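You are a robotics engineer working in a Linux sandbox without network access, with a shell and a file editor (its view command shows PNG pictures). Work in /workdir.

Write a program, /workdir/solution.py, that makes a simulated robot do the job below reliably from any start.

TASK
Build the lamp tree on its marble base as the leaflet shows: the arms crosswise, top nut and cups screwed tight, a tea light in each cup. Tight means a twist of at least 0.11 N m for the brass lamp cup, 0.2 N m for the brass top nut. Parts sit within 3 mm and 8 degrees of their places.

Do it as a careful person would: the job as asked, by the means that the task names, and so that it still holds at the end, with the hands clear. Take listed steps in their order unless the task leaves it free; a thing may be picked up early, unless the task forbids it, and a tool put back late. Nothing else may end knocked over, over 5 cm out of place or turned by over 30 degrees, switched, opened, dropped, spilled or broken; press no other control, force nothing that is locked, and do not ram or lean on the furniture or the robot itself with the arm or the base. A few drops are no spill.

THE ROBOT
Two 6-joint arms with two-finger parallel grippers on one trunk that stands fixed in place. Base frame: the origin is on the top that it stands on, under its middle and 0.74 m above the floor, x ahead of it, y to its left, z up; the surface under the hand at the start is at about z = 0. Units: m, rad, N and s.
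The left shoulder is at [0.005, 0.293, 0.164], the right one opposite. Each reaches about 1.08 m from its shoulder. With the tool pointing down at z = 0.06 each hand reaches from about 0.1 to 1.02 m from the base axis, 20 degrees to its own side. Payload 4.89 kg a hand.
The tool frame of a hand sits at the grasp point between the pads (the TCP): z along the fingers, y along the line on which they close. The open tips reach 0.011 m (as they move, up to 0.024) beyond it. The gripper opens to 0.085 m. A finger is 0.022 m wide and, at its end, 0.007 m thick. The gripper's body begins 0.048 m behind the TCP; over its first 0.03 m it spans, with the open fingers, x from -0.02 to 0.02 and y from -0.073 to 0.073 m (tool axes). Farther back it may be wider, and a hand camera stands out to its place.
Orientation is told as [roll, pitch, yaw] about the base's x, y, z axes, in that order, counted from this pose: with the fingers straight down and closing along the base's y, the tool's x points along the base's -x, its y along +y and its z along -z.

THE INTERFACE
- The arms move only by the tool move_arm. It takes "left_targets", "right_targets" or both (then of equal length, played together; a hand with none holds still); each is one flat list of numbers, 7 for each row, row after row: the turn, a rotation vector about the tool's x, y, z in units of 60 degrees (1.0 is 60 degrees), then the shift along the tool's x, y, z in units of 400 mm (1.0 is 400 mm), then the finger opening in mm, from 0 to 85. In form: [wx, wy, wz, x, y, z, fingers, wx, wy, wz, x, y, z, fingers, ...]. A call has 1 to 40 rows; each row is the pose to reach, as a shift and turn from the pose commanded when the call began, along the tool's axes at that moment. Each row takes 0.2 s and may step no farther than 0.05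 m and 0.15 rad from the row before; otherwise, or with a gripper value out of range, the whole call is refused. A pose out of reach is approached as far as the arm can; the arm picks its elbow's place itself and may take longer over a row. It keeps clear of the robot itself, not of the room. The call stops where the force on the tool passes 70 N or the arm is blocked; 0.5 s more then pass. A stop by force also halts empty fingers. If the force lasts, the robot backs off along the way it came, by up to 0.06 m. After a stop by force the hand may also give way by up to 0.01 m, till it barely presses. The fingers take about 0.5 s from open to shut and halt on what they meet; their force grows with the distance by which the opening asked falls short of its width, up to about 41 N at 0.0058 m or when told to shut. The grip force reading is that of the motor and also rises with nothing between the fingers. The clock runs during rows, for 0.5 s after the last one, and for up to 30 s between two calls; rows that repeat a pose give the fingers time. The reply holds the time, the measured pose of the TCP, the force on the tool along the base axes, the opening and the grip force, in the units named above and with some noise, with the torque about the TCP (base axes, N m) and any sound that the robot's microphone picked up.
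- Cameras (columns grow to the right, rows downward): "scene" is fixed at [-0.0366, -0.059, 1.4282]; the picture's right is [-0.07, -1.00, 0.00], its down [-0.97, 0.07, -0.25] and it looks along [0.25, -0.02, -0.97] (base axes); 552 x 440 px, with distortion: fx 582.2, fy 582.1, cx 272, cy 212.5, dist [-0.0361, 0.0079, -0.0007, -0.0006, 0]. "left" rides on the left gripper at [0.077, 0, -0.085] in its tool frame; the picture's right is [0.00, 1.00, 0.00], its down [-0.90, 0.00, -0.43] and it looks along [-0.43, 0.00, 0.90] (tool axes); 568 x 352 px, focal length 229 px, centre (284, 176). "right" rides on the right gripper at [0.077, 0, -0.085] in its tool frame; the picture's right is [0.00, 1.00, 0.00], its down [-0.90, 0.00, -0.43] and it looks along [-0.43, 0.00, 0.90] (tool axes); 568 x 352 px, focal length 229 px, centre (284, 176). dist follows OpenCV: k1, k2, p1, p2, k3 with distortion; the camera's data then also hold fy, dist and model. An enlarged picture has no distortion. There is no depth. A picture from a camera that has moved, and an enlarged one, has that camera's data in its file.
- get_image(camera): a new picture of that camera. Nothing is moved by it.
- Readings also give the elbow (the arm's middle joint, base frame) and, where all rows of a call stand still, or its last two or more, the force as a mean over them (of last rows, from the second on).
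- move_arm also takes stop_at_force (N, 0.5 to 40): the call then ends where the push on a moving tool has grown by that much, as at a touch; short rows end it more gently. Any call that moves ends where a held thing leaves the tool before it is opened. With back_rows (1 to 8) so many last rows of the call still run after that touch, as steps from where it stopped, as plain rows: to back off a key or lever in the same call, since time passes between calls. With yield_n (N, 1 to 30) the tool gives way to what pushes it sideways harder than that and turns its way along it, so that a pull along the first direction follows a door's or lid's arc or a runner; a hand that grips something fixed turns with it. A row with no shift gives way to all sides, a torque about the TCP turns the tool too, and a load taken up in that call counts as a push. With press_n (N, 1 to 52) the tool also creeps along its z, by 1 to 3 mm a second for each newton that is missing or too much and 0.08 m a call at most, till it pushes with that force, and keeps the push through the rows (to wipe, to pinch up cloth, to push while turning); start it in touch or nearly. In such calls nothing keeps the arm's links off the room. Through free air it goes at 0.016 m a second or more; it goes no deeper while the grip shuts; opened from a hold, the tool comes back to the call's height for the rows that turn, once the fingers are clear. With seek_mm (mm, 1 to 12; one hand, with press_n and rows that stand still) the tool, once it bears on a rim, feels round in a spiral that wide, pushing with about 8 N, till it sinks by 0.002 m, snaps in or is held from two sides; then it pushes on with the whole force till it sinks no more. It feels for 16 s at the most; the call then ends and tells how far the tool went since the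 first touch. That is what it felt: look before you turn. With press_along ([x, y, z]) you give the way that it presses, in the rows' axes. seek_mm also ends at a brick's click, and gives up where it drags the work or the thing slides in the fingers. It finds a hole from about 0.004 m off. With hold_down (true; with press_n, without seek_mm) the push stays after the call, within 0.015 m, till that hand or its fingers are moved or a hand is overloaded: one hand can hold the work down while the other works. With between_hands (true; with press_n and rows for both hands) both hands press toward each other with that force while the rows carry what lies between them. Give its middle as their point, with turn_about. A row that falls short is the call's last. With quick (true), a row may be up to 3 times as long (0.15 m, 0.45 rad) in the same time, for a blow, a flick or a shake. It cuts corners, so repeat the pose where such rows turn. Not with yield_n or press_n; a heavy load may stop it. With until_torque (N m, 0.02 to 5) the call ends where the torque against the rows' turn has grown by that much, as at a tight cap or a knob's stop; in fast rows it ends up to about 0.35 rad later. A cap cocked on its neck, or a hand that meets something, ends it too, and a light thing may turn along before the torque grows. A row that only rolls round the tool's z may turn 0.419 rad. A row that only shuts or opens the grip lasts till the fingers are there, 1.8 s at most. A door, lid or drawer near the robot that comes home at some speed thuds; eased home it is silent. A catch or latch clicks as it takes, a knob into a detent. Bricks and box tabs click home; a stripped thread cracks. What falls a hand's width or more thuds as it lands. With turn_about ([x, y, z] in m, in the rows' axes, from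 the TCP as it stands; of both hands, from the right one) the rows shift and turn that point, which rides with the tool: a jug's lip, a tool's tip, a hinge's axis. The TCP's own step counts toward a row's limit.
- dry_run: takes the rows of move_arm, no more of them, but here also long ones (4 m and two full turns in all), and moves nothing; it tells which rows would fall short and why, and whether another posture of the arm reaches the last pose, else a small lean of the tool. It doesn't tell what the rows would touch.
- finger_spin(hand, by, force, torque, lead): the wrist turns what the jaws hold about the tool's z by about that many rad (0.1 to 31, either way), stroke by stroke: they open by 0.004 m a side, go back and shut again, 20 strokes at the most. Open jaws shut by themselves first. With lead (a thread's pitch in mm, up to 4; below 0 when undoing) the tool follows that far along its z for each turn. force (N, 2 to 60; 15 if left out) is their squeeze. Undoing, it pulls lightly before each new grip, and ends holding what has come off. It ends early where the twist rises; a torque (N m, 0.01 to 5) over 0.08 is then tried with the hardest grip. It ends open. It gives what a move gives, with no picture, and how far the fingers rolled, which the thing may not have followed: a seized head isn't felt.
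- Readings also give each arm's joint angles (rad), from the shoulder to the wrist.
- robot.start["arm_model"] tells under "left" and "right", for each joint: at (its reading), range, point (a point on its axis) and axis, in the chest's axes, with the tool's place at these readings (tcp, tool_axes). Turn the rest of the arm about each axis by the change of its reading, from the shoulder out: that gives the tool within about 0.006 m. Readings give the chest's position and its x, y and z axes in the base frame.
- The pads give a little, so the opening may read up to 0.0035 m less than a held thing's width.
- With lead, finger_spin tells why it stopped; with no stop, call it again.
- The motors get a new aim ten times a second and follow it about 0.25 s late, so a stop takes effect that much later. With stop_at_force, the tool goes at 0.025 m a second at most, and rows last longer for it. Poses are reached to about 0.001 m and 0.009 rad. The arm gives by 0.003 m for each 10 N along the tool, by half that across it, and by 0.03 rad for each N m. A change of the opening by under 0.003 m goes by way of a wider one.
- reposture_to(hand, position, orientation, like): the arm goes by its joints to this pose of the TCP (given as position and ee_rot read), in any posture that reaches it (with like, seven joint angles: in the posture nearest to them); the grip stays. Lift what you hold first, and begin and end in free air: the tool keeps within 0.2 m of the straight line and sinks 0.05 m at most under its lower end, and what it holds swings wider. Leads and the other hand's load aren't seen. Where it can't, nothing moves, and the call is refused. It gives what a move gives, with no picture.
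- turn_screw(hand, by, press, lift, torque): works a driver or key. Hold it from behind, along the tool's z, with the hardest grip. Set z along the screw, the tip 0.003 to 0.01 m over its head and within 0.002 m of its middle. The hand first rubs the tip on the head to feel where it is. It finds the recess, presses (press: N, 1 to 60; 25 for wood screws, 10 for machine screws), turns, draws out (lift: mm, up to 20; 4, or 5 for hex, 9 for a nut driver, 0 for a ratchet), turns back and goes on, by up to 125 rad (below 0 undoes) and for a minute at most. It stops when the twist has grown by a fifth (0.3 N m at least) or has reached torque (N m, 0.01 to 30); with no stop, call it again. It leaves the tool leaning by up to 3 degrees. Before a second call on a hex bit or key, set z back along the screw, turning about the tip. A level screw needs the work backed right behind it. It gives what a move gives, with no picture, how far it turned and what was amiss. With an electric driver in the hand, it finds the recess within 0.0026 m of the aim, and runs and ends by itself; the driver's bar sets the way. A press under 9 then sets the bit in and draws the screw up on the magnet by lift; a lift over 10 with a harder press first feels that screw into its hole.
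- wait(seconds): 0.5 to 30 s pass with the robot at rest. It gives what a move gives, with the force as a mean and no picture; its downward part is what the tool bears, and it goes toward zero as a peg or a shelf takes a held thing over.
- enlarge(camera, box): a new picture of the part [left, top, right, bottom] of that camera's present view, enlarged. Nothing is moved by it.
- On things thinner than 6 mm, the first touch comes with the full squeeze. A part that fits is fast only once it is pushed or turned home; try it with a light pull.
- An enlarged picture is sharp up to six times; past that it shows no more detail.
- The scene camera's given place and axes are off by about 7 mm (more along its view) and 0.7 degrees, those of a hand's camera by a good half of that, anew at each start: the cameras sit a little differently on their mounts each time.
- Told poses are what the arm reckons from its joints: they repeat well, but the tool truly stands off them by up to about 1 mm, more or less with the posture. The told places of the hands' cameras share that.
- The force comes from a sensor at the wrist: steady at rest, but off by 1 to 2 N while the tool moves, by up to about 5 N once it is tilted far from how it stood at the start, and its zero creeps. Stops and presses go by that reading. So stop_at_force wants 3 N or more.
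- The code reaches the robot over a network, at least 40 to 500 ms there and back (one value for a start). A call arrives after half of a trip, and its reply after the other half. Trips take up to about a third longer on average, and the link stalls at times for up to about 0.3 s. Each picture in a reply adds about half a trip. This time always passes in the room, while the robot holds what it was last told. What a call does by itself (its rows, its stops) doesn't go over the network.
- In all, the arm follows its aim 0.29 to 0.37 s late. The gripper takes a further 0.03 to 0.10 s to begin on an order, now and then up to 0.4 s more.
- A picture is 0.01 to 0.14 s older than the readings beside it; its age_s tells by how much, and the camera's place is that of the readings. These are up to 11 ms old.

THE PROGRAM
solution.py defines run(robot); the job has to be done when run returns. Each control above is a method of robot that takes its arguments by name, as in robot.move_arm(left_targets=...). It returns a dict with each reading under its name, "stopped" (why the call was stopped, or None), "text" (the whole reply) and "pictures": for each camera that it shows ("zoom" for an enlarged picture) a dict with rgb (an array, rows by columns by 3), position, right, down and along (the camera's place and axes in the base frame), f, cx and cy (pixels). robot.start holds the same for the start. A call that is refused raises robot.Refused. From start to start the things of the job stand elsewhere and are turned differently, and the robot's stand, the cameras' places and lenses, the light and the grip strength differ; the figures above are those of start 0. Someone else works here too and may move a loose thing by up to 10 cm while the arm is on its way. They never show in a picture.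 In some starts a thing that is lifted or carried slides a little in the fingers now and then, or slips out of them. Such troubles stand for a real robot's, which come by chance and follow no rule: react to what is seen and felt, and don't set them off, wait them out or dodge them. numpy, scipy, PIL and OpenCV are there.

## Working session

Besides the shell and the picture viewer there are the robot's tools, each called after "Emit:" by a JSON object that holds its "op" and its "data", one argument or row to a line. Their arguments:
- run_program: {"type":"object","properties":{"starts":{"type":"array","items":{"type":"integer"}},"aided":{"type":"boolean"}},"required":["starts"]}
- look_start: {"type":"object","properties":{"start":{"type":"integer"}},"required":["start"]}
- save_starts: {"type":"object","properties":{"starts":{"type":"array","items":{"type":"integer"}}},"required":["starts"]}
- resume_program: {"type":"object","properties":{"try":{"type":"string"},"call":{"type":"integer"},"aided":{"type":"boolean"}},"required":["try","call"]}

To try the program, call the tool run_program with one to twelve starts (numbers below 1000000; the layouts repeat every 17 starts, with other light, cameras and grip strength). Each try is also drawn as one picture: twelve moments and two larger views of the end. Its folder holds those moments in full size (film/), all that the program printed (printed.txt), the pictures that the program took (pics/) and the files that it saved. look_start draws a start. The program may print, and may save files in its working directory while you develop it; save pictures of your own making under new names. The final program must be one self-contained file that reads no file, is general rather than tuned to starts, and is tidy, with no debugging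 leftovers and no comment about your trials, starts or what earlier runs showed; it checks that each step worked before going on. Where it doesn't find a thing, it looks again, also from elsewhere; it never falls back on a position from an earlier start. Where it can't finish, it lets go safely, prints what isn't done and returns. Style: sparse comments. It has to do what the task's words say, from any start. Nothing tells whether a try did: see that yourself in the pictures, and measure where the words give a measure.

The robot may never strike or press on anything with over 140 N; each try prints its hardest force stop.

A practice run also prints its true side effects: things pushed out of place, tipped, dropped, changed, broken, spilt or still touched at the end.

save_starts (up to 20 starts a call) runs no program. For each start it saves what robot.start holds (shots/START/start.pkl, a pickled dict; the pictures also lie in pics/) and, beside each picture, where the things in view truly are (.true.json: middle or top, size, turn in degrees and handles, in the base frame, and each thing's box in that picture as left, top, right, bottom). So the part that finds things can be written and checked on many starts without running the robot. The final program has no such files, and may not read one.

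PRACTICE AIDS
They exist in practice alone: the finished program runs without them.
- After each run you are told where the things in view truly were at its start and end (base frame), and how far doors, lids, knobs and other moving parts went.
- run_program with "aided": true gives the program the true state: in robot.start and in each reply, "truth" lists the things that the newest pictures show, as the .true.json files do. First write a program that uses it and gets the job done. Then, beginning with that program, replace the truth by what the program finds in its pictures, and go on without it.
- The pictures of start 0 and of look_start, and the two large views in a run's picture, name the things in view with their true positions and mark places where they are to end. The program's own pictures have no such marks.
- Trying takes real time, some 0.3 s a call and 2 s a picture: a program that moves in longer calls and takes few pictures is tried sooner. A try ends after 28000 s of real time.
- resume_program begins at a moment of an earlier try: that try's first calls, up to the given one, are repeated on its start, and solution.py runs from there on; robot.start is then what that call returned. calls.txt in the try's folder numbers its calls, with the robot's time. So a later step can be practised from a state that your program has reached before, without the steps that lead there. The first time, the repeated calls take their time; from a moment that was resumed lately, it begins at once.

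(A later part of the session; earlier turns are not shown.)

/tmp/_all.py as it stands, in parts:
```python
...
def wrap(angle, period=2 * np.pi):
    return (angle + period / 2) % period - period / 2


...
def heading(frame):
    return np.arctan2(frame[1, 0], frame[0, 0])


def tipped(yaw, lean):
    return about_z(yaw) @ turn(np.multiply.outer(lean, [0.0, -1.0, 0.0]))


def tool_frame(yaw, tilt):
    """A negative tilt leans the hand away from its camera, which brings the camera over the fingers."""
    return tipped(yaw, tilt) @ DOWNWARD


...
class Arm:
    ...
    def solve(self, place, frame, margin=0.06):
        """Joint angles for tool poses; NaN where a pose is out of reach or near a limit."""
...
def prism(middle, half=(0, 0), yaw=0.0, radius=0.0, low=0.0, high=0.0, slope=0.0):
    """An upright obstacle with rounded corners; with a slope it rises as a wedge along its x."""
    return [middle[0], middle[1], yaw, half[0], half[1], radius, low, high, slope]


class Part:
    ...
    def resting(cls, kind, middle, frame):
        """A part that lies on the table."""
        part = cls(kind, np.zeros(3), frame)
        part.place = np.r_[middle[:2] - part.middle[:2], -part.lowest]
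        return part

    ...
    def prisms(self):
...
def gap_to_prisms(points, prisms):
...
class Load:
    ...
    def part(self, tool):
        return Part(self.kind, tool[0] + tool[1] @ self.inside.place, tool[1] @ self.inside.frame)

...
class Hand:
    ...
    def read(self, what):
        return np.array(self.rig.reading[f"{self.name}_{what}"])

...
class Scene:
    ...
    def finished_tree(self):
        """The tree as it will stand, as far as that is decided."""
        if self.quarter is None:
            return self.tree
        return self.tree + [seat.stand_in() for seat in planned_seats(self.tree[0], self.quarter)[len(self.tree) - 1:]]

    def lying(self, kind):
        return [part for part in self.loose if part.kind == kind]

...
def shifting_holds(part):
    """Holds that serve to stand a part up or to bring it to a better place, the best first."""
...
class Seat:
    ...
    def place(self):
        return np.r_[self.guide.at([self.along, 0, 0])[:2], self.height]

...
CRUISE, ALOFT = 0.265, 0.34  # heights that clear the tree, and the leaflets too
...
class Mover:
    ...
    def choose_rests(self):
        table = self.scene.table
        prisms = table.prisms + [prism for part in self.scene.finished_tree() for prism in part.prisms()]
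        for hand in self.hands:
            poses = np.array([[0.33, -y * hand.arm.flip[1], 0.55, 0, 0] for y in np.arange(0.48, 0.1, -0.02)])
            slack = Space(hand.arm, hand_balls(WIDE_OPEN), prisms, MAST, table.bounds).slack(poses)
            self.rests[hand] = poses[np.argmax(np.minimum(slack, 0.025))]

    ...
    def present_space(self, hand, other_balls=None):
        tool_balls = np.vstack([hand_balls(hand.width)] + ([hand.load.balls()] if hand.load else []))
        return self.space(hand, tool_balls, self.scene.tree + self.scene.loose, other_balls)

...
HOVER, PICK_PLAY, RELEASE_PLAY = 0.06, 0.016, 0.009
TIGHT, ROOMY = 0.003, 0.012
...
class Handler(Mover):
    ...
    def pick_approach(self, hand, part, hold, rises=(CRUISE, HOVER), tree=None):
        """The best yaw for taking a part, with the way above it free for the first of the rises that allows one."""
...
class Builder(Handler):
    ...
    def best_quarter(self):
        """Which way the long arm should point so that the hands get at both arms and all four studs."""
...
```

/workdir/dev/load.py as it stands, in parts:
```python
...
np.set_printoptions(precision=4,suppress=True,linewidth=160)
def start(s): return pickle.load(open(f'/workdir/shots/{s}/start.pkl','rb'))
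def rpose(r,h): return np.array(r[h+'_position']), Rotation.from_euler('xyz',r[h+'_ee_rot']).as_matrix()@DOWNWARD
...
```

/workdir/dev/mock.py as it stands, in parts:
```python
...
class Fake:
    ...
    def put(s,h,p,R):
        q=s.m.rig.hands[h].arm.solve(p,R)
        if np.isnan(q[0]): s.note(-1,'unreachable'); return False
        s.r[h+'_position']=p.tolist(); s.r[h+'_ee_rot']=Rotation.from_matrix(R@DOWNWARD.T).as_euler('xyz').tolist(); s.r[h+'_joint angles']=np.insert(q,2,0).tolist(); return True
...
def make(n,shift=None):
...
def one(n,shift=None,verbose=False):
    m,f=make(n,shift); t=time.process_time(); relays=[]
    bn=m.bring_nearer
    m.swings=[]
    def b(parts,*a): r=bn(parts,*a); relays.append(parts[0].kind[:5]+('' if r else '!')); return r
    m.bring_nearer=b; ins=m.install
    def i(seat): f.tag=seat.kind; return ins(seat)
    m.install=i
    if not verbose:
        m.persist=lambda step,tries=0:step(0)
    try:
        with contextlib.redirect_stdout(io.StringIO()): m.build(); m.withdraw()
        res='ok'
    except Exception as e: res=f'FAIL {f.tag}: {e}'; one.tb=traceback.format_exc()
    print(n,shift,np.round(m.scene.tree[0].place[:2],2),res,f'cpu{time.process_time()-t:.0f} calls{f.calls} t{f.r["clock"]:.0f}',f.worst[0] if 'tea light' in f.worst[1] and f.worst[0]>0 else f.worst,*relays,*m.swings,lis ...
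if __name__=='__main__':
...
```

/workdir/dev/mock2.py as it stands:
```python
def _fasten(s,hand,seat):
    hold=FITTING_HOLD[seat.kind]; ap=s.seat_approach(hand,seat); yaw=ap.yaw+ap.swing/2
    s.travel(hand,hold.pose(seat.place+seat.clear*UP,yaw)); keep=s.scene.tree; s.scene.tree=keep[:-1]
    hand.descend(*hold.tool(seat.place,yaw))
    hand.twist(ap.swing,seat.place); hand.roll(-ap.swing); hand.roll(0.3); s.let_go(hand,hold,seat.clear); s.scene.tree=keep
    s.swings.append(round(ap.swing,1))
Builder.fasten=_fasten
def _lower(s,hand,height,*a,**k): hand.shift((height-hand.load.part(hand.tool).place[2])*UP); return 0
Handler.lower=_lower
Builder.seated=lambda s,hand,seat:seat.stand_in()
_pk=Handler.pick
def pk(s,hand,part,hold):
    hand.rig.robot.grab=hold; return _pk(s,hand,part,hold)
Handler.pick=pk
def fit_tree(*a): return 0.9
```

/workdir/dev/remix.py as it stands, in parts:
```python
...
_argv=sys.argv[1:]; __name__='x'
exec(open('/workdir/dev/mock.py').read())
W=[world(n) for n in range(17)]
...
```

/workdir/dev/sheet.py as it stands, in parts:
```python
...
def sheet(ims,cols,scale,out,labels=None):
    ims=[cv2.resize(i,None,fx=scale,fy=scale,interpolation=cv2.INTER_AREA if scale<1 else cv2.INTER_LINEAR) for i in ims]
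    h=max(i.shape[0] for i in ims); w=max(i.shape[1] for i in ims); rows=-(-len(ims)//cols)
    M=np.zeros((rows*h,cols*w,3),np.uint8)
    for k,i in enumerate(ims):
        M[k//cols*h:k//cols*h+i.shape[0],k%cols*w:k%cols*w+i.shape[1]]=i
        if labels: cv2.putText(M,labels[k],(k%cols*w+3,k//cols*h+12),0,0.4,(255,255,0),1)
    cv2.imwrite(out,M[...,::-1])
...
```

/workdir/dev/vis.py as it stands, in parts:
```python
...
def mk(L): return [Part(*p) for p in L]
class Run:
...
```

```bash
cd /workdir && grep -n "TROUBLE" runs/046_start2/trace.txt | head -2 | cut -c1-250; n=$(grep -n -m1 "TROUBLE" runs/046_start2/trace.txt | cut -d: -f1); sed -n "$((n-14)),$((n+30))p" runs/046_start2/trace.txt | cut -c1-190
```

```text
46:[ 187.1 c120 p38] TROUBLE the top nut slipped out of the fingers ['step', 'mount', 'rescue', '<genexpr>', 'bring_nearer', 'pick', 'shift', 'send', 'send'] [('left', array([ 0.3065,  0.2227,  0.0871, -1.7   , -0.004 ]), 0.0), ('right', array([ 0.33
83:[ 424.6 c261 p63] TROUBLE no hand can get at the top nut ['step', 'mount', 'fetch'] [('left', array([ 0.3252,  0.0991,  0.2241, -0.101 , -0.009 ]), 0.0395), ('right', array([ 0.3301, -0.3201,  0.5499,  0.002 , -0.007 ]), 0.0851)]
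[  81.5 c58 p28]     match red bead pic 28 0.36 at [ 0.3281  0.5168 -0.    ] err [102.1 267.8  -0. ] tilt 0/0.0
[  81.5 c59 p29]     match red bead pic 29 0.31 at [ 0.328  0.584 -0.   ] err [102. 335.  -0.] tilt 0/0.0
[  96.0 c66 p31]     match red bead pic 31 0.93 at [0.2257 0.2488 0.    ] err [-0.3 -0.2  0. ] tilt 0/0.0
[ 101.9 c68 p31]   forget red bead [0.2257 0.2488 0.    ] err [-0.3 -0.2  0. ] tilt 0/0.0
[ 111.8 c74 p32]   fit basex1 pics[32] sup 0.88 at [ 0.3235  0.1003 -0.    ] moved [-1.   0.9 -0. ] err [-1.5  1.3  0.1] tilt 0/0.0 dyaw 0.0 0.1s
[ 120.2 c81 p34]   fit basex1 pics[33, 34] sup 0.90 at [ 0.3247  0.0989 -0.0003] moved [ 1.2 -1.5 -0.3] err [-0.3 -0.1 -0.2] tilt 0/0.0 dyaw 0.0 0.3s
[ 123.5 c84 p35]   fit red beadx1 pics[35] sup 0.93 at [0.3251 0.0993 0.1957] moved [-0.2  0.8  0.3] err [-0.   0.1 -0.3] tilt 0/0.6 0.1s
[ 123.5 c84 p35]   fit red beadx1 pics[35] sup 0.94 at [0.3251 0.0993 0.1957] moved [-0.2  0.9  0.3] err [-0.   0.1 -0.3] tilt 0/0.7 0.1s
[ 123.5 c84 p35]   fit red beadx1 pics[35] sup 0.94 at [0.3251 0.0993 0.1957] moved [-0.2  0.9  0.3] err [-0.   0.1 -0.3] tilt 0/0.7 0.1s
[ 123.5 c84 p35]   fit red beadx1 pics[35] sup 0.94 at [0.3251 0.0993 0.1957] moved [-0.2  0.9  0.3] err [-0.1  0.1 -0.3] tilt 0/0.6 0.1s
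[ 151.5 c99 p35]    mv left 10 {'stop_at_force': np.int64(4)} [0.323, 0.0873, 0.0599] [0.005, 0.941, -1.691] F [-0.8, 1.1, 1.3] T [-0.19, -0.03, -0.08] w 0.041 24.9 | stopped in row 9 (left 
[ 160.7 c104 p36]   fit red beadx1 pics[36] sup 0.96 at [0.3243 0.0987 0.0301] moved [-0.4 -0.1 -1.9] err [-0.7 -0.3 -1.9] tilt 0/0.0 0.1s
[ 173.4 c112 p38]     match top nut pic 38 0.92 at [0.3066 0.2226 0.    ] err [ 0.6 -0.4  0. ] tilt 0/0.0
[ 184.2 c118 p38]   forget top nut [0.3066 0.2226 0.    ] err [ 0.6 -0.4  0. ] tilt 0/0.0
[ 187.1 c120 p38] TROUBLE the top nut slipped out of the fingers ['step', 'mount', 'rescue', '<genexpr>', 'bring_nearer', 'pick', 'shift', 'send', 'send'] [('left', array([ 0.3065,  0.2227, 
[ 197.1 c123 p39]    T after brass top nut [0.367, 0.217, 0.011] tilt 102 yaw 69.0
[ 208.4 c129 p41]     any way top nut pic 41 0.89 at [0.3673 0.2176 0.0113] lean 102 err [0.3 0.6 0.3] tilt 102/102.0 2.1s
[ 208.4 c130 p42]     any way top nut pic 42 0.88 at [0.3673 0.2176 0.0113] lean 102 err [0.3 0.6 0.3] tilt 102/102.0 2.3s
[ 208.4 c131 p43]     any way top nut pic 43 0.56 at [0.2528 0.4643 0.0113] lean 102 err [-114.2  247.3    0.3] tilt 102/102.0 1.8s
[ 219.4 c134 p44]     any way long arm pic 44 0.87 at [0.4848 0.1688 0.0116] lean 0 err [ 0.8 -0.2 -0.4] tilt 0/0.0 dyaw -0.4 0.2s
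[ 227.5 c138 p44]   forget long arm [0.4848 0.1688 0.    ] err [ 0.8 -0.2 -0.4] tilt 0/0.0 dyaw -0.4
[ 234.6 c143 p45]   fit basex1 pics[45] sup 0.80 at [ 0.3241  0.0997 -0.    ] moved [-0.6  0.8 -0. ] err [-0.9  0.7  0.1] tilt 0/0.0 dyaw -0.1 0.1s
[ 241.4 c149 p47]   fit basex1 pics[46, 47] sup 0.96 at [ 0.3247  0.0992 -0.0003] moved [ 0.5 -0.5 -0.3] err [-0.3  0.2 -0.2] tilt 0/0.0 dyaw -0.2 0.2s
[ 244.6 c152 p48]   fit long armx1 pics[48] sup 0.79 at [0.3243 0.0995 0.1954] moved [-0.2  0.5 -0.7] err [ 0.3  0.3 -0. ] tilt 0/1.1 dyaw 0.1 0.1s
[ 244.6 c152 p48]   fit long armx1 pics[48] sup 0.75 at [0.3244 0.0996 0.1947] moved [-0.2  0.6 -1.4] err [ 0.4  0.4 -0.8] tilt 0/0.9 dyaw 0.1 0.1s
[ 244.6 c152 p48]   fit long armx1 pics[48] sup 0.76 at [0.3244 0.0996 0.1947] moved [-0.2  0.6 -1.4] err [ 0.4  0.4 -0.7] tilt 0/1.0 dyaw 0.1 0.1s
[ 250.9 c157 p48]    mv left 22 {'stop_at_force': 4} [0.3198, 0.0525, 0.1834] [-0.001, -0.132, 1.459] F [0.3, 0.0, 0.6] T [0.02, 0.1, 0.04] w 0.03 24.7 | stopped in row 22 (left hand): the f
[ 269.7 c164 p48]    mv left 14 {'stop_at_force': np.int64(5)} [0.3199, 0.0529, 0.1006] [-0.007, -0.136, 1.461] F [0.3, 0.7, 0.1] T [-0.07, 0.05, 0.02] w 0.03 23.9 | stopped in row 14 (left 
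[ 280.0 c169 p49]   fit long armx1 pics[49] sup 0.77 at [0.3249 0.0992 0.0717] moved [ 0.3  0.1 -0.3] err [-0.1  0.2 -0.7] tilt 0/0.0 dyaw -0.3 0.1s
[ 292.7 c177 p51]     any way green bead pic 51 0.78 at [0.1617 0.1148 0.0275] lean 0 err [ 0.7 -0.2 -0.5] tilt 0/0.0 2.0s
[ 305.0 c183 p51]   forget green bead [0.1617 0.1148 0.    ] err [ 0.7 -0.2 -0.5] tilt 0/0.0
[ 313.7 c189 p52]   fit basex1 pics[52] sup 0.77 at [ 0.325  0.099 -0.   ] moved [ 0.4 -0.2  0. ] err [ 0.  -0.   0.1] tilt 0/0.0 dyaw -0.3 0.1s
[ 313.7 c189 p52]   fit long armx1 pics[52] sup 0.76 at [0.325 0.099 0.072] moved [ 0. -0. -0.] err [ 0.  -0.  -0.5] tilt 0/0.0 dyaw -0.4 0.1s
[ 320.2 c195 p54]   fit basex1 pics[53, 54] sup 0.87 at [ 0.3246  0.0991 -0.0008] moved [-0.4  0.2 -0.8] err [-0.4  0.1 -0.7] tilt 0/0.0 dyaw -0.3 0.1s
[ 323.3 c198 p55]   fit green beadx1 pics[55] sup 0.96 at [0.3243 0.0995 0.1977] moved [-0.8  0.1  1. ] err [ 0.2 -0.2  1.2] tilt 1/0.5 0.1s
[ 323.3 c198 p55]   fit green beadx1 pics[55] sup 0.96 at [0.3243 0.0995 0.1978] moved [-0.8  0.1  1.1] err [ 0.2 -0.2  1.3] tilt 1/0.5 0.1s
[ 323.3 c198 p55]   fit green beadx1 pics[55] sup 0.95 at [0.3243 0.0995 0.1978] moved [-0.8  0.1  1.1] err [ 0.2 -0.2  1.3] tilt 1/0.5 0.1s
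[ 323.3 c198 p55]   fit green beadx1 pics[55] sup 0.95 at [0.3244 0.0995 0.1978] moved [-0.7  0.1  1.2] err [ 0.2 -0.2  1.3] tilt 1/0.6 0.1s
[ 343.9 c209 p55]    mv left 10 {'stop_at_force': np.int64(4)} [0.329, 0.1034, 0.1222] [0.007, 0.682, 0.793] F [1.0, -1.5, 0.1] T [0.18, 0.18, -0.12] w 0.0353 24.9 | stopped in row 9 (left h
[ 352.4 c214 p56]   fit green beadx1 pics[56] sup 0.92 at [0.3251 0.0993 0.0887] moved [0.4 0.2 1.7] err [0.1 0.3 1.2] tilt 0/0.0 0.1s
[ 366.3 c223 p58]     any way short arm pic 58 0.91 at [0.4059 0.3795 0.0115] lean 0 err [-0.1  0.5 -0.5] tilt 0/0.0 dyaw -0.3 0.2s
[ 374.9 c227 p58]   forget short arm [ 0.4059  0.3795 -0.    ] err [-0.1  0.5 -0.5] tilt 0/0.0 dyaw -0.3
[ 386.2 c234 p59]   fit basex1 pics[59] sup 0.78 at [ 0.3249  0.0997 -0.    ] moved [0.3 0.6 0. ] err [-0.1  0.7  0.1] tilt 0/0.0 dyaw -0.3 0.1s
[ 386.2 c234 p59]   fit long armx1 pics[59] sup 0.46 at [0.3249 0.0997 0.072 ] moved [ 0. -0.  0.] err [-0.1  0.7 -0.4] tilt 0/0.0 dyaw -0.4 0.1s
[ 392.9 c240 p61]   fit basex1 pics[60, 61] sup 0.81 at [ 0.3248  0.0991 -0.0002] moved [-0.1 -0.7 -0.2] err [-0.2  0.1 -0.1] tilt 0/0.0 dyaw -0.3 0.2s
```

View /workdir/runs/046_start2/film.png

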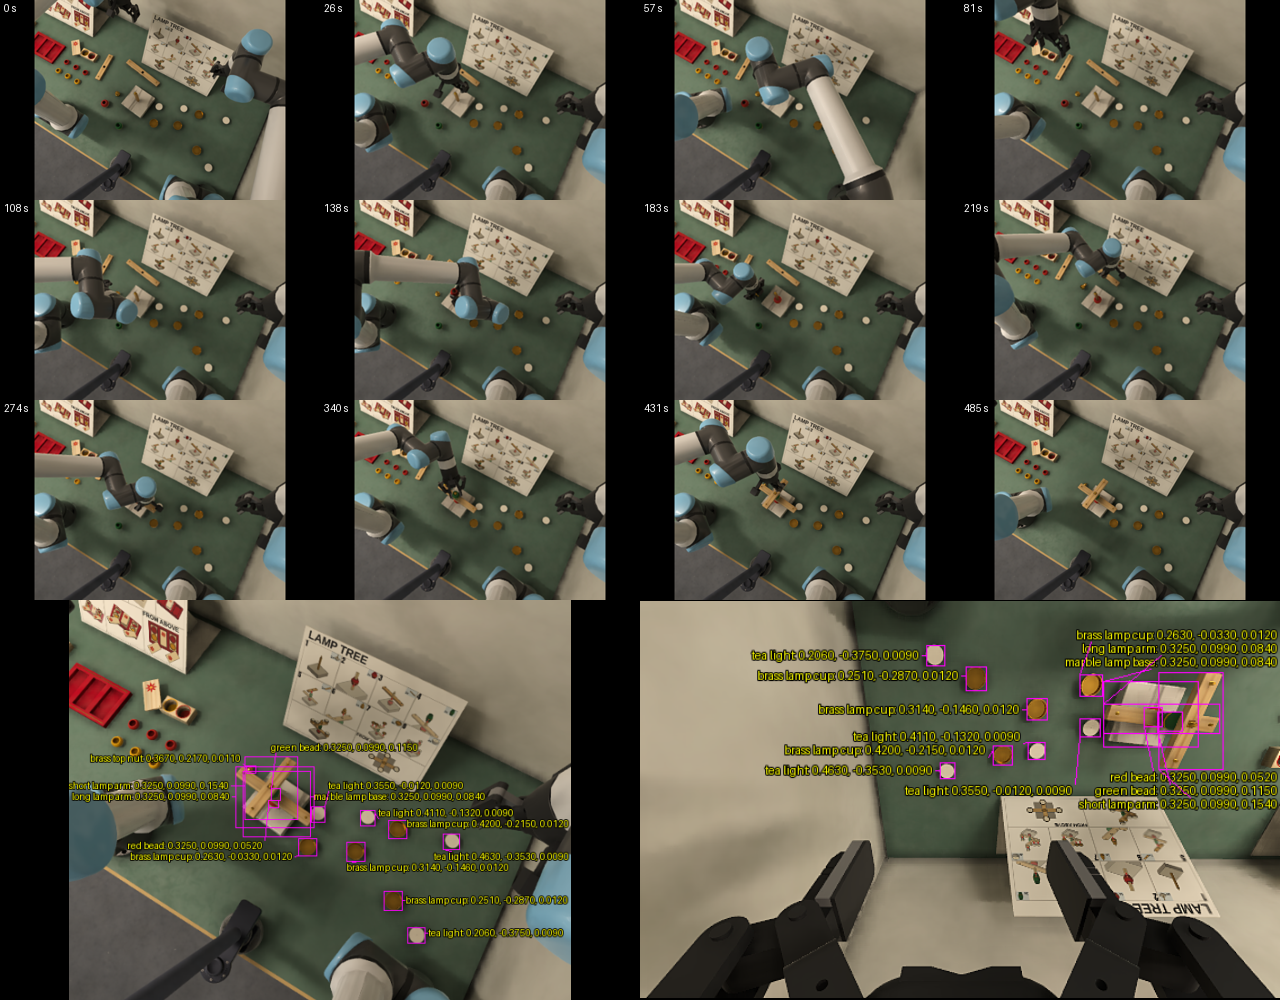

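```bash
cd /workdir && grep -l "is not in its place" runs/*/printed.txt | tr '\n' ' '; echo; cat dev/load.py; cat > dev/stuck.py <<'E'
__name__='x'; exec(open('/workdir/dev/mock.py').read())
def state(name,n=None):
    r=Run(name); s=int(name.split('start')[1]); e=r.E[n or max(r.E)]
    f=Fake(s if os.path.exists(f'/workdir/shots/{s}') else s%17); m=Builder(f); f.m=m; sc=m.scene
    sc.tree,sc.loose,sc.tree_lost,sc.upset=mk(e['tree']),mk(e['loose']),False,True
    sc.table.felt,sc.table.covered,sc.table.prisms,sc.table.bounds=r.table
    if len(sc.tree)>2: sc.quarter=int(round(wrap(heading(sc.tree[2].frame)-heading(sc.tree[0].frame),np.pi)/(np.pi/2)))%2
    m.choose_rests()
    for h in m.hands: f.put(h.name,m.rests[h][:3],tool_frame(*m.rests[h][3:]))
    m.rig.reading=f.r; m.swings=[]
    return m,f,r
def report(m,part,tree=None):
    print(part.kind,np.round(part.middle,3),'lean',round(part.lean,2),'axis',np.round(part.frame[:,2],2),'bounds',np.round(m.scene.table.bounds,3))
    for hold in shifting_holds(part):
        print(f'  tilt {hold.tilt:5.2f} lean {hold.lean:5.2f} -> {hold.turned.lean:5.2f} spin {hold.spin:.1f}',*[f'{1000*m.pick_approach(h,part,hold,[rise],tree).room:7.1f}' for h in m.hands for rise in (CRUISE,HOVER,0.001)])
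E
cat > /tmp/s1.py <<'E'
exec(open('/workdir/dev/stuck.py').read())
m,f,r=state('046_start2',44)
m.scene.quarter=0
p=m.scene.lying('top nut')[0]; print([x.kind for x in m.scene.tree],np.degrees(heading(m.scene.tree[0].frame)))
report(m,p)
for nm,kind in (('046_start14','tea light'),('046_start16','tea light'),('045_start80','tea light')):
    r=Run(nm)
    n=max(n for n,e in r.E.items() if any(l[0]==kind for l in e['loose'])) if nm[:3]=='046' else None
    m,f,r=state(nm,n); print(nm,n)
    L=m.scene.lying(kind) or [Part(*r.E[172]['matches'][-1]['after'])]
    for p in L: report(m,p)
E
export MALLOC_TRIM_THRESHOLD_=2000000000 MALLOC_MMAP_THRESHOLD_=2000000000; python /tmp/s1.py
```

```text
runs/023_start26/printed.txt runs/046_start1/printed.txt runs/046_start13/printed.txt runs/046_start15/printed.txt runs/046_start3/printed.txt runs/046_start5/printed.txt runs/046_start6/printed.txt runs/046_start80/printed.txt 
import glob,os,pickle,json
_src=''.join(open(f).read() for f in sorted(glob.glob('/workdir/src/[a-y]_*.py')))
open('/tmp/_all.py','w').write(_src)
exec(compile(_src,'/tmp/_all.py','exec'),globals())
np.set_printoptions(precision=4,suppress=True,linewidth=160)
def start(s): return pickle.load(open(f'/workdir/shots/{s}/start.pkl','rb'))
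def rpose(r,h): return np.array(r[h+'_position']), Rotation.from_euler('xyz',r[h+'_ee_rot']).as_matrix()@DOWNWARD
def proj(pc,X):
    q=np.asarray(X,float)-pc['position']; z=q@pc['along']; x=(q@pc['right'])/z; y=(q@pc['down'])/z
    if 'dist' in pc:
        k=pc['dist']; r2=x*x+y*y; s=1+k[0]*r2+k[1]*r2*r2; x,y=x*s,y*s
    return np.stack([pc['f']*x+pc['cx'],pc['f']*y+pc['cy']],-1),z
['base', 'red bead'] 84.04011650608889
top nut [0.367 0.218 0.011] lean 1.78 axis [ 0.96 -0.16 -0.21] bounds [-0.54   0.96   0.745]
  tilt  0.78 lean  1.78 ->  0.00 spin 0.0 -1000.0 -1000.0 -1000.0    -0.4    -0.4    -0.4
  tilt -1.00 lean -1.78 ->  0.00 spin 0.0    -7.8    -7.8    -7.8    -7.8    -7.8    -7.8
  tilt  0.71 lean  1.78 ->  0.00 spin 0.0 -1000.0 -1000.0 -1000.0     8.0     8.0     8.0
  tilt -1.07 lean -1.78 ->  0.00 spin 0.0   -24.1   -24.1   -24.1   -24.1   -24.1   -24.1
  tilt  0.00 lean  1.78 ->  1.78 spin 0.0 -1000.0 -1000.0 -1000.0    12.0    12.0    12.0
  tilt  0.00 lean -1.78 -> -1.78 spin 0.0    12.0    12.0    12.0    12.0    12.0    12.0
  tilt -0.30 lean  1.78 ->  1.78 spin 0.0 -1000.0 -1000.0 -1000.0    12.0    12.0    12.0
  tilt -0.30 lean -1.78 -> -1.78 spin 0.0    12.0    12.0    12.0    12.0    12.0    12.0
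  tilt  0.30 lean  1.78 ->  1.78 spin 0.0 -1000.0 -1000.0 -1000.0    12.0    12.0    12.0
  tilt  0.30 lean -1.78 -> -1.78 spin 0.0    12.0    12.0    12.0   -13.0   -12.9     4.9
  tilt -0.60 lean  1.78 ->  1.78 spin 0.0 -1000.0 -1000.0 -1000.0   -50.4   -50.4   -50.4
  tilt -0.60 lean -1.78 -> -1.78 spin 0.0    11.2    11.2    11.2    11.2    11.2    11.2
  tilt  0.60 lean  1.78 ->  1.78 spin 0.0 -1000.0 -1000.0 -1000.0    11.2    11.2    11.2
  tilt  0.60 lean -1.78 -> -1.78 spin 0.0 -1000.0 -1000.0 -1000.0   -50.4   -50.4   -50.4
  tilt -0.90 lean  1.78 ->  1.78 spin 0.0 -1000.0 -1000.0 -1000.0   -96.9   -94.2   -94.2
  tilt -0.90 lean -1.78 -> -1.78 spin 0.0     4.1     4.1     4.1     4.1     4.1     4.1
  tilt  0.90 lean  1.78 ->  1.78 spin 0.0 -1000.0 -1000.0 -1000.0   -17.7   -17.7   -17.7
  tilt  0.90 lean -1.78 -> -1.78 spin 0.0 -1000.0 -1000.0 -1000.0   -96.9   -94.2   -94.2
046_start14 265
tea light [ 0.205 -0.537  0.019] lean 1.57 axis [-1.   -0.01 -0.  ] bounds [-0.59   1.095  0.745]
  tilt  0.74 lean  1.57 ->  0.00 spin 0.0 -1000.0 -1000.0 -1000.0 -1000.0 -1000.0 -1000.0
  tilt -0.83 lean -1.57 ->  0.00 spin 0.0 -1000.0 -1000.0 -1000.0 -1000.0 -1000.0 -1000.0
  tilt  0.63 lean  1.57 ->  0.00 spin 0.0 -1000.0 -1000.0 -1000.0 -1000.0 -1000.0 -1000.0
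  tilt -0.94 lean -1.57 ->  0.00 spin 0.0 -1000.0 -1000.0 -1000.0 -1000.0 -1000.0 -1000.0
  tilt  0.00 lean  1.57 ->  1.57 spin 0.0 -1000.0 -1000.0 -1000.0 -1000.0 -1000.0 -1000.0
  tilt  0.00 lean -1.57 -> -1.57 spin 0.0 -1000.0 -1000.0 -1000.0 -1000.0 -1000.0 -1000.0
  tilt -0.30 lean  1.57 ->  1.57 spin 0.0 -1000.0 -1000.0 -1000.0   -22.7   -22.7   -22.7
  tilt -0.30 lean -1.57 -> -1.57 spin 0.0 -1000.0 -1000.0 -1000.0 -1000.0 -1000.0 -1000.0
  tilt  0.30 lean  1.57 ->  1.57 spin 0.0 -1000.0 -1000.0 -1000.0 -1000.0 -1000.0 -1000.0
  tilt  0.30 lean -1.57 -> -1.57 spin 0.0 -1000.0 -1000.0 -1000.0   -22.7   -22.7   -22.7
  tilt -0.60 lean  1.57 ->  1.57 spin 0.0 -1000.0 -1000.0 -1000.0   -40.1   -40.1   -40.1
  tilt -0.60 lean -1.57 -> -1.57 spin 0.0 -1000.0 -1000.0 -1000.0 -1000.0 -1000.0 -1000.0
  tilt  0.60 lean  1.57 ->  1.57 spin 0.0 -1000.0 -1000.0 -1000.0 -1000.0 -1000.0 -1000.0
  tilt  0.60 lean -1.57 -> -1.57 spin 0.0 -1000.0 -1000.0 -1000.0   -40.1   -40.1   -40.1
  tilt -0.90 lean  1.57 ->  1.57 spin 0.0 -1000.0 -1000.0 -1000.0   -71.7   -71.7   -71.7
  tilt -0.90 lean -1.57 -> -1.57 spin 0.0 -1000.0 -1000.0 -1000.0 -1000.0 -1000.0 -1000.0
  tilt  0.90 lean  1.57 ->  1.57 spin 0.0 -1000.0 -1000.0 -1000.0 -1000.0 -1000.0 -1000.0
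  tilt  0.90 lean -1.57 -> -1.57 spin 0.0 -1000.0 -1000.0 -1000.0   -72.1   -72.1   -72.1
  tilt  0.00 lean  1.57 ->  1.57 spin 1.6 -1000.0 -1000.0 -1000.0 -1000.0 -1000.0 -1000.0
  tilt  0.00 lean -1.57 -> -1.57 spin 1.6 -1000.0 -1000.0 -1000.0 -1000.0 -1000.0 -1000.0
  tilt -0.30 lean  1.57 ->  1.57 spin 1.6 -1000.0 -1000.0 -1000.0   -89.6   -89.6   -89.6
  tilt -0.30 lean -1.57 -> -1.57 spin 1.6 -1000.0   -46.9   -46.9 -1000.0 -1000.0 -1000.0
  tilt  0.30 lean  1.57 ->  1.57 spin 1.6 -1000.0   -46.9   -46.9 -1000.0 -1000.0 -1000.0
  tilt  0.30 lean -1.57 -> -1.57 spin 1.6 -1000.0 -1000.0 -1000.0 -1000.0 -1000.0 -1000.0
  tilt -0.60 lean  1.57 ->  1.57 spin 1.6 -1000.0 -1000.0 -1000.0  -166.8  -166.8  -166.8
  tilt -0.60 lean -1.57 -> -1.57 spin 1.6  -114.1  -114.1  -114.1 -1000.0 -1000.0 -1000.0
  tilt  0.60 lean  1.57 ->  1.57 spin 1.6  -114.1  -114.1  -114.1 -1000.0 -1000.0 -1000.0
  tilt  0.60 lean -1.57 -> -1.57 spin 1.6 -1000.0 -1000.0 -1000.0 -1000.0 -1000.0 -1000.0
  tilt -0.90 lean  1.57 ->  1.57 spin 1.6 -1000.0 -1000.0 -1000.0  -229.4  -229.4  -229.4
  tilt -0.90 lean -1.57 -> -1.57 spin 1.6   -99.1   -98.7   -87.2 -1000.0 -1000.0 -1000.0
  tilt  0.90 lean  1.57 ->  1.57 spin 1.6   -99.1   -98.7   -87.2 -1000.0 -1000.0 -1000.0
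  tilt  0.90 lean -1.57 -> -1.57 spin 1.6 -1000.0 -1000.0 -1000.0 -1000.0 -1000.0 -1000.0
tea light [ 0.283 -0.22   0.009] lean 0.0 axis [ 0. -0.  1.] bounds [-0.59   1.095  0.745]
  tilt  0.00 lean  0.00 ->  0.00 spin 0.0     3.2     3.2     3.2    12.0    12.0    12.0
  tilt -0.30 lean  0.00 ->  0.00 spin 0.0    12.0    12.0    12.0    12.0    12.0    12.0
  tilt  0.30 lean  0.00 ->  0.00 spin 0.0    12.0    12.0    12.0    12.0    12.0    12.0
  tilt -0.60 lean  0.00 ->  0.00 spin 0.0    12.0    12.0    12.0    12.0    12.0    12.0
  tilt  0.60 lean  0.00 ->  0.00 spin 0.0    12.0    12.0    12.0    12.0    12.0    12.0
  tilt -0.90 lean  0.00 ->  0.00 spin 0.0    12.0    12.0    12.0    12.0    12.0    12.0
  tilt  0.90 lean  0.00 ->  0.00 spin 0.0    -2.1    -2.1    -2.1    -2.1    -2.1    -2.1
046_start16 191
tea light [ 0.345 -0.097  0.009] lean 3.14 axis [ 0. -0. -1.] bounds [-0.54   1.07   0.745]
  tilt  0.78 lean  3.14 ->  1.34 spin 0.0    -8.2    -6.9    -0.3    -6.9    -6.9    -4.4
  tilt -1.02 lean -3.14 -> -1.34 spin 0.0    -6.9    -6.3    -1.2    -6.3    -5.3    -1.4
  tilt  0.72 lean  3.14 ->  1.34 spin 0.0    -7.5    -7.2    -4.2    -7.2    -7.2    -4.2
  tilt -1.08 lean -3.14 -> -1.34 spin 0.0    -6.9    -6.3    -0.6    -6.2    -6.3    -6.3
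  tilt  0.00 lean  3.14 ->  3.14 spin 0.0   -39.0   -39.0   -39.0   -39.0   -39.0   -39.0
  tilt  0.00 lean -3.14 -> -3.14 spin 0.0   -39.0   -39.0   -39.0   -39.0   -39.0   -39.0
  tilt -0.30 lean  3.14 ->  3.14 spin 0.0   -18.0   -18.0   -18.0   -18.0   -18.0   -18.0
  tilt -0.30 lean -3.14 -> -3.14 spin 0.0   -18.0   -18.0   -18.0   -18.0   -18.0   -18.0
  tilt  0.30 lean  3.14 ->  3.14 spin 0.0   -22.0   -22.0   -22.0   -22.0   -22.0   -22.0
  tilt  0.30 lean -3.14 -> -3.14 spin 0.0   -22.0   -22.0   -22.0   -22.0   -22.0   -22.0
  tilt -0.60 lean  3.14 ->  3.14 spin 0.0    -7.5    -7.5    -5.5    -7.5    -7.5    -5.5
  tilt -0.60 lean -3.14 -> -3.14 spin 0.0    -7.5    -7.5    -5.5    -7.5    -7.5    -5.5
  tilt  0.60 lean  3.14 ->  3.14 spin 0.0    -7.5    -7.5    -6.9    -7.5    -7.5    -6.9
  tilt  0.60 lean -3.14 -> -3.14 spin 0.0    -7.5    -7.5    -6.9    -7.5    -7.5    -6.9
  tilt -0.90 lean  3.14 ->  3.14 spin 0.0    -6.9    -6.3     1.7    -6.3    -6.3     5.3
  tilt -0.90 lean -3.14 -> -3.14 spin 0.0    -6.9    -6.3     1.7    -6.3    -6.3     5.3
  tilt  0.90 lean  3.14 ->  3.14 spin 0.0    -6.9    -6.3    -2.6    -6.3    -6.3    -2.6
  tilt  0.90 lean -3.14 -> -3.14 spin 0.0    -6.9    -6.3    -2.6    -6.3    -6.3    -2.6
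  tilt  0.00 lean  1.57 ->  1.57 spin 1.6 -1000.0 -1000.0 -1000.0 -1000.0 -1000.0 -1000.0
  tilt  0.00 lean -1.57 -> -1.57 spin 1.6 -1000.0 -1000.0 -1000.0 -1000.0 -1000.0 -1000.0
  tilt -0.30 lean  1.57 ->  1.57 spin 1.6 -1000.0 -1000.0 -1000.0 -1000.0 -1000.0 -1000.0
  tilt -0.30 lean -1.57 -> -1.57 spin 1.6 -1000.0 -1000.0 -1000.0 -1000.0 -1000.0 -1000.0
  tilt  0.30 lean  1.57 ->  1.57 spin 1.6 -1000.0 -1000.0 -1000.0 -1000.0 -1000.0 -1000.0
  tilt  0.30 lean -1.57 -> -1.57 spin 1.6 -1000.0 -1000.0 -1000.0 -1000.0 -1000.0 -1000.0
  tilt -0.60 lean  1.57 ->  1.57 spin 1.6 -1000.0 -1000.0 -1000.0 -1000.0 -1000.0 -1000.0
  tilt -0.60 lean -1.57 -> -1.57 spin 1.6 -1000.0 -1000.0 -1000.0 -1000.0 -1000.0 -1000.0
  tilt  0.60 lean  1.57 ->  1.57 spin 1.6 -1000.0 -1000.0 -1000.0 -1000.0 -1000.0 -1000.0
  tilt  0.60 lean -1.57 -> -1.57 spin 1.6 -1000.0 -1000.0 -1000.0 -1000.0 -1000.0 -1000.0
  tilt -0.90 lean  1.57 ->  1.57 spin 1.6 -1000.0 -1000.0 -1000.0 -1000.0 -1000.0 -1000.0
  tilt -0.90 lean -1.57 -> -1.57 spin 1.6 -1000.0 -1000.0 -1000.0 -1000.0 -1000.0 -1000.0
  tilt  0.90 lean  1.57 ->  1.57 spin 1.6 -1000.0 -1000.0 -1000.0 -1000.0 -1000.0 -1000.0
  tilt  0.90 lean -1.57 -> -1.57 spin 1.6 -1000.0 -1000.0 -1000.0 -1000.0 -1000.0 -1000.0
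045_start80 None
tea light [0.736 0.07  0.019] lean 1.57 axis [ 0.08  1.   -0.  ] bounds [-0.84   0.915  0.75 ]
  tilt  0.74 lean  1.57 ->  0.00 spin 0.0   -66.9   -66.9   -66.9 -1000.0 -1000.0 -1000.0
  tilt -0.83 lean -1.57 ->  0.00 spin 0.0   -67.4   -67.4   -67.4 -1000.0 -1000.0 -1000.0
  tilt  0.63 lean  1.57 ->  0.00 spin 0.0   -66.4   -66.4   -66.4 -1000.0 -1000.0 -1000.0
  tilt -0.94 lean -1.57 ->  0.00 spin 0.0   -67.7   -67.7   -67.7 -1000.0 -1000.0 -1000.0
  tilt  0.00 lean  1.57 ->  1.57 spin 0.0   -62.0   -62.0   -62.0 -1000.0   -62.0   -62.0
  tilt  0.00 lean -1.57 -> -1.57 spin 0.0   -62.0   -62.0   -62.0 -1000.0   -62.0   -62.0
  tilt -0.30 lean  1.57 ->  1.57 spin 0.0   -60.0   -60.0   -60.0   -60.0   -60.0   -60.0
  tilt -0.30 lean -1.57 -> -1.57 spin 0.0   -64.0   -64.0   -64.0 -1000.0   -64.0   -64.0
  tilt  0.30 lean  1.57 ->  1.57 spin 0.0   -64.0   -64.0   -64.0 -1000.0   -64.0   -64.0
  tilt  0.30 lean -1.57 -> -1.57 spin 0.0   -60.0   -60.0   -60.0   -60.0   -60.0   -60.0
  tilt -0.60 lean  1.57 ->  1.57 spin 0.0   -58.3   -58.3   -58.3   -58.3   -58.3   -58.3
  tilt -0.60 lean -1.57 -> -1.57 spin 0.0   -65.7   -65.7   -65.7 -1000.0 -1000.0 -1000.0
  tilt  0.60 lean  1.57 ->  1.57 spin 0.0   -65.7   -65.7   -65.7 -1000.0 -1000.0 -1000.0
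  tilt  0.60 lean -1.57 -> -1.57 spin 0.0   -58.3   -58.3   -58.3   -58.3   -58.3   -58.3
  tilt -0.90 lean  1.57 ->  1.57 spin 0.0 -1000.0   -58.0   -58.0   -60.0   -60.0   -60.0
  tilt -0.90 lean -1.57 -> -1.57 spin 0.0   -66.9   -66.9   -66.9 -1000.0 -1000.0 -1000.0
  tilt  0.90 lean  1.57 ->  1.57 spin 0.0   -67.0   -67.0   -67.0 -1000.0 -1000.0 -1000.0
  tilt  0.90 lean -1.57 -> -1.57 spin 0.0 -1000.0   -58.0   -58.0   -60.0   -60.0   -60.0
  tilt  0.00 lean  1.57 ->  1.57 spin 1.6   -92.9   -92.9   -92.9 -1000.0   -92.9   -92.9
  tilt  0.00 lean -1.57 -> -1.57 spin 1.6   -44.2   -44.2   -44.2 -1000.0   -44.2   -44.2
  tilt -0.30 lean  1.57 ->  1.57 spin 1.6   -52.2   -52.2   -52.2   -52.2   -52.2   -52.2
  tilt -0.30 lean -1.57 -> -1.57 spin 1.6 -1000.0  -128.6  -128.6 -1000.0 -1000.0  -128.6
  tilt  0.30 lean  1.57 ->  1.57 spin 1.6 -1000.0  -128.6  -128.6 -1000.0 -1000.0  -128.6
  tilt  0.30 lean -1.57 -> -1.57 spin 1.6    -4.6    -4.6    -4.6    -4.9    -4.9    -4.9
  tilt -0.60 lean  1.57 ->  1.57 spin 1.6    -7.8    -7.8    -7.8    -7.8    -7.8    -7.8
  tilt -0.60 lean -1.57 -> -1.57 spin 1.6 -1000.0 -1000.0 -1000.0 -1000.0 -1000.0 -1000.0
  tilt  0.60 lean  1.57 ->  1.57 spin 1.6 -1000.0 -1000.0 -1000.0 -1000.0 -1000.0 -1000.0
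  tilt  0.60 lean -1.57 -> -1.57 spin 1.6     6.4     6.4     6.4     6.4     6.4     6.4
  tilt -0.90 lean  1.57 ->  1.57 spin 1.6     9.9     9.9     9.9    -5.8    -5.8    -5.8
  tilt -0.90 lean -1.57 -> -1.57 spin 1.6 -1000.0 -1000.0 -1000.0 -1000.0 -1000.0 -1000.0
  tilt  0.90 lean  1.57 ->  1.57 spin 1.6 -1000.0 -1000.0 -1000.0 -1000.0 -1000.0 -1000.0
  tilt  0.90 lean -1.57 -> -1.57 spin 1.6     8.1     8.1     8.1    -5.8    -5.8    -5.8
```

```bash
cd /workdir && for r in 0{3,4}?; do :; done; for d in runs/03[5-9]_* runs/04[0-5]_*; do t=$(grep -c "slipped" $d/printed.txt); e=$(grep -c "finished" $d/printed.txt); echo -n "$(basename $d):$t:$e "; done; echo; grep -h "slipped" runs/03[0-9]_*/trace.txt runs/04[0-5]_*/trace.txt | sed -E "s/.*TROUBLE the (.*) slipped out of the fingers \[([^]]*)\].*/\1 \2/" | tr -d "'" | sort | uniq -c | sort -rn; cat > /tmp/s2.py <<'E'
exec(open('/workdir/dev/stuck.py').read())
m,f,r=state('046_start2')
m,f,r=state('046_start2',62)
p=m.scene.lying('top nut')[0]; print([x.kind for x in m.scene.tree],m.scene.quarter)
print([round(1000*max(m.pick_approach(h,p,hold,[CRUISE],m.scene.finished_tree()).room for h in m.hands),1) for hold in shifting_holds(p)])
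print([round(1000*max(m.pick_approach(h,p,hold,[HOVER]).room for h in m.hands),1) for hold in shifting_holds(p)])
m,f,r=state('046_start2',44); m.scene.quarter=0;p=m.scene.lying('top nut')[0]
print([round(1000*max(m.pick_approach(h,p,hold,[CRUISE],m.scene.finished_tree()).room for h in m.hands),1) for hold in shifting_holds(p)])
m,f,r=state('046_start14',265)
h=m.hands[1]; print(h.arm.limits, m.present_space(h).least_pan)
print(h.arm.solve(np.array([.205,-.537,.02]),tool_frame(0,0),margin=-9))
E
python /tmp/s2.py
```

```text
035_start46:0:1 035_start47:1:1 035_start48:0:1 035_start49:0:1 035_start50:0:0 035_start51:0:1 035_start52:0:1 035_start53:0:1 035_start54:1:1 035_start55:0:1 035_start56:0:1 035_start57:0:1 036_start50:0:1 036_start58:0:1 036_start59:0:1 036_start60:0:1 036_start61:0:1 036_start62:0:1 036_start63:0:1 036_start64:0:1 036_start65:0:1 036_start66:0:1 036_start67:0:1 036_start68:1:1 037_start69:0:1 037_start70:0:1 037_start71:1:1 037_start72:0:1 037_start73:0:1 037_start74:0:1 037_start75:0:1 037_start76:0:1 037_start77:0:1 037_start78:1:1 037_start79:1:1 037_start80:1:0 045_start504:0:1 045_start521:0:0 045_start526:0:1 045_start571:2:1 045_start601:3:1 045_start607:0:1 045_start624:0:1 045_start628:1:1 045_start631:1:1 045_start70:0:1 045_start78:0:1 045_start80:1:0 
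      6 cup step, mount, fetch, g, pick, shift, send
      2 tea light step, mount, g, put, g, aim, travel, _move, go, send
      1 top nut step, mount, fetch, g, pick, shift, send
      1 tea light step, mount, g, put, g, aim, come_over_tree, travel, _move, go, send
      1 short arm step, mount, g, put, g, aim, come_over_tree, travel, _move, go, send
['base', 'red bead', 'long arm', 'green bead'] 0
[np.float64(-6.3), np.float64(-7.8), np.float64(-6.9), np.float64(-24.1), np.float64(-27.0), np.float64(-27.0), np.float64(-27.3), np.float64(-11.8), np.float64(-11.8), np.float64(-27.3), np.float64(-50.4), np.float64(-7.5), np.float64(-7.5), np.float64(-50.4), np.float64(-96.9), np.float64(-6.9), np.float64(-6.9), np.float64(-96.9)]
[np.float64(-6.3), np.float64(-7.8), np.float64(-6.3), np.float64(-24.1), np.float64(-18.0), np.float64(-18.0), np.float64(-18.0), np.float64(-6.5), np.float64(-6.5), np.float64(-18.0), np.float64(-50.4), np.float64(-6.3), np.float64(-6.3), np.float64(-50.4), np.float64(-94.2), np.float64(-6.5), np.float64(-6.5), np.float64(-94.2)]
[np.float64(-6.0), np.float64(-7.8), np.float64(-6.3), np.float64(-24.1), np.float64(-26.7), np.float64(-26.7), np.float64(-27.5), np.float64(-11.2), np.float64(-11.2), np.float64(-27.5), np.float64(-50.4), np.float64(-7.5), np.float64(-7.5), np.float64(-50.4), np.float64(-96.9), np.float64(-6.9), np.float64(-17.7), np.float64(-96.9)]
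[[-2.9671  2.9671]
 [-1.6581  1.9548]
 [ 0.0349  2.8623]
 [-1.1519  4.7648]
 [-2.9671  2.9671]
 [-3.0543  3.0543]] -4.0
[-1.4816 -0.834   2.9037  2.0698  1.5708 -1.4816]
```

```bash
cd /workdir && cat > /tmp/cov.py <<'E'
exec(open('/workdir/dev/stuck.py').read())
import matplotlib; matplotlib.use('Agg'); import matplotlib.pyplot as plt
fig,ax=plt.subplots(2,3,figsize=(16,9)); rg=np.random.default_rng(0)
for j,n in enumerate((3,14,16)):
    m,f=make(n); sc=m.scene; sc.quarter=m.best_quarter(); sc.tree=sc.finished_tree()[:-2]; sc.loose=[]; m.choose_rests()
    right,left,back=sc.table.bounds
    o=np.array(sc.table.prisms+sc.tree[0].prisms()+[prism((0,0),radius=.06,high=1)]+[prism((h.arm.shoulder*h.arm.flip)[:2],radius=.08,high=1) for h in m.hands])
    for i,lean in enumerate((0,np.pi/2)):
        P=[]
        while len(P)<260:
            u=rg.random()
            p=np.r_[rg.uniform(0.03,back-0.02),rg.uniform(right+.02,0.6),0.005] if u<.6 else np.r_[sc.tree[0].place[:2]+rg.uniform(-.15,.15,2),0.005]
            if gap_to_prisms(p,o)<0.02: continue
            part=Part.resting('tea light',p,tipped(rg.uniform(0,6.28),lean))
            ok=any(m.pick_approach(h,part,hold,[HOVER]).room>TIGHT for hold in shifting_holds(part) for h in m.hands)
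            ok2=ok or any(m.pick_approach(h,part,hold,[0.001]).room>TIGHT for hold in shifting_holds(part) for h in m.hands)
            P.append((*p[:2],ok,ok2,u<.6))
        P=np.array(P); a=ax[i,j]; a.scatter(-P[:,1],P[:,0],c=np.where(P[:,2],'g',np.where(P[:,3],'orange','r')),s=14); a.set_aspect('equal')
        a.set_title(f'{n} lean {lean:.1f} all {P[P[:,4]>0,2].mean():.2f} near {P[P[:,4]==0,2].mean():.2f}/{P[P[:,4]==0,3].mean():.2f}')
        for q in sc.tree[6:]: a.plot(-q.place[1],q.place[0],'ko',mfc='none',ms=12)
plt.tight_layout(); plt.savefig('/tmp/cov.png',dpi=80)
E
export MALLOC_TRIM_THRESHOLD_=2000000000 MALLOC_MMAP_THRESHOLD_=2000000000 OMP_NUM_THREADS=1; time python /tmp/cov.py
```

```text
Traceback (most recent call last):
  File "/tmp/cov.py", line 2, in <module>
    import matplotlib; matplotlib.use('Agg'); import matplotlib.pyplot as plt
    ^^^^^^^^^^^^^^^^^
ModuleNotFoundError: No module named 'matplotlib'

real	0m0.771s
user	0m0.668s
sys	0m0.068s
```

```bash
cd /workdir && cat > dev/cov.py <<'E'
exec(open('/workdir/dev/stuck.py').read())
def cov(extra,N=220,kind='tea light'):
    rg=np.random.default_rng(0); ims=[]
    for n in (3,14,16):
        m,f=make(n); sc=m.scene; sc.quarter=m.best_quarter(); sc.tree=sc.finished_tree()[:-2]; sc.loose=[]; m.choose_rests()
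        right,left,back=sc.table.bounds
        o=np.array(sc.table.prisms+sc.tree[0].prisms()+[prism((0,0),radius=.06,high=1)]+[prism((h.arm.shoulder*h.arm.flip)[:2],radius=.08,high=1) for h in m.hands])
        for lean in (0,np.pi/2):
            P=[]
            while len(P)<N:
                u=rg.random()
                p=np.r_[rg.uniform(0.03,back-0.02),rg.uniform(right+.02,0.6),0.005] if u<.6 else np.r_[sc.tree[0].place[:2]+rg.uniform(-.15,.15,2),0.005]
                if gap_to_prisms(p,o)<0.02: continue
                part=Part.resting(kind,p,tipped(rg.uniform(0,6.28),lean)); sc.loose=[part]
                ok=any(m.pick_approach(h,part,hold,[HOVER]).room>TIGHT for hold in shifting_holds(part) for h in m.hands)
                P.append((*p[:2],ok,ok or extra(m,part),u<.6))
            P=np.array(P); im=np.full((400,620,3),255,np.uint8); px=lambda p:(int(310-500*p[1]),int(395-500*p[0]))
            for q in sc.tree[6:]: cv2.circle(im,px(q.place),11,(0,0,0))
            for p in P: cv2.circle(im,px(p),3,(0,160,0) if p[2] else (255,160,0) if p[3] else (255,0,0),-1)
            a,b=P[P[:,4]>0],P[P[:,4]==0]; t=f'{n} lean {lean:.1f} all {a[:,2].mean():.2f}/{a[:,3].mean():.2f} near {b[:,2].mean():.2f}/{b[:,3].mean():.2f}'; print(t,flush=True)
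            cv2.putText(im,t,(5,14),0,0.5,(0,0,0)); ims.append(im)
    sheet(ims,2,1,'/tmp/cov.png')
E
cat > /tmp/c.py <<'E'
exec(open('/workdir/dev/cov.py').read())
cov(lambda m,part:any(m.pick_approach(h,part,hold,[0.001]).room>TIGHT for hold in shifting_holds(part) for h in m.hands))
E
export MALLOC_TRIM_THRESHOLD_=2000000000 MALLOC_MMAP_THRESHOLD_=2000000000 OMP_NUM_THREADS=1; time python /tmp/c.py
```

```text
3 lean 0.0 all 0.94/0.95 near 0.96/1.00
3 lean 1.6 all 0.91/0.92 near 0.89/0.93
14 lean 0.0 all 0.95/0.96 near 0.93/1.00
14 lean 1.6 all 0.90/0.93 near 0.89/0.96
16 lean 0.0 all 0.97/0.97 near 0.85/0.88
16 lean 1.6 all 0.93/0.94 near 0.83/0.89
real	1m36.010s
user	1m35.852s
sys	0m0.100s
```

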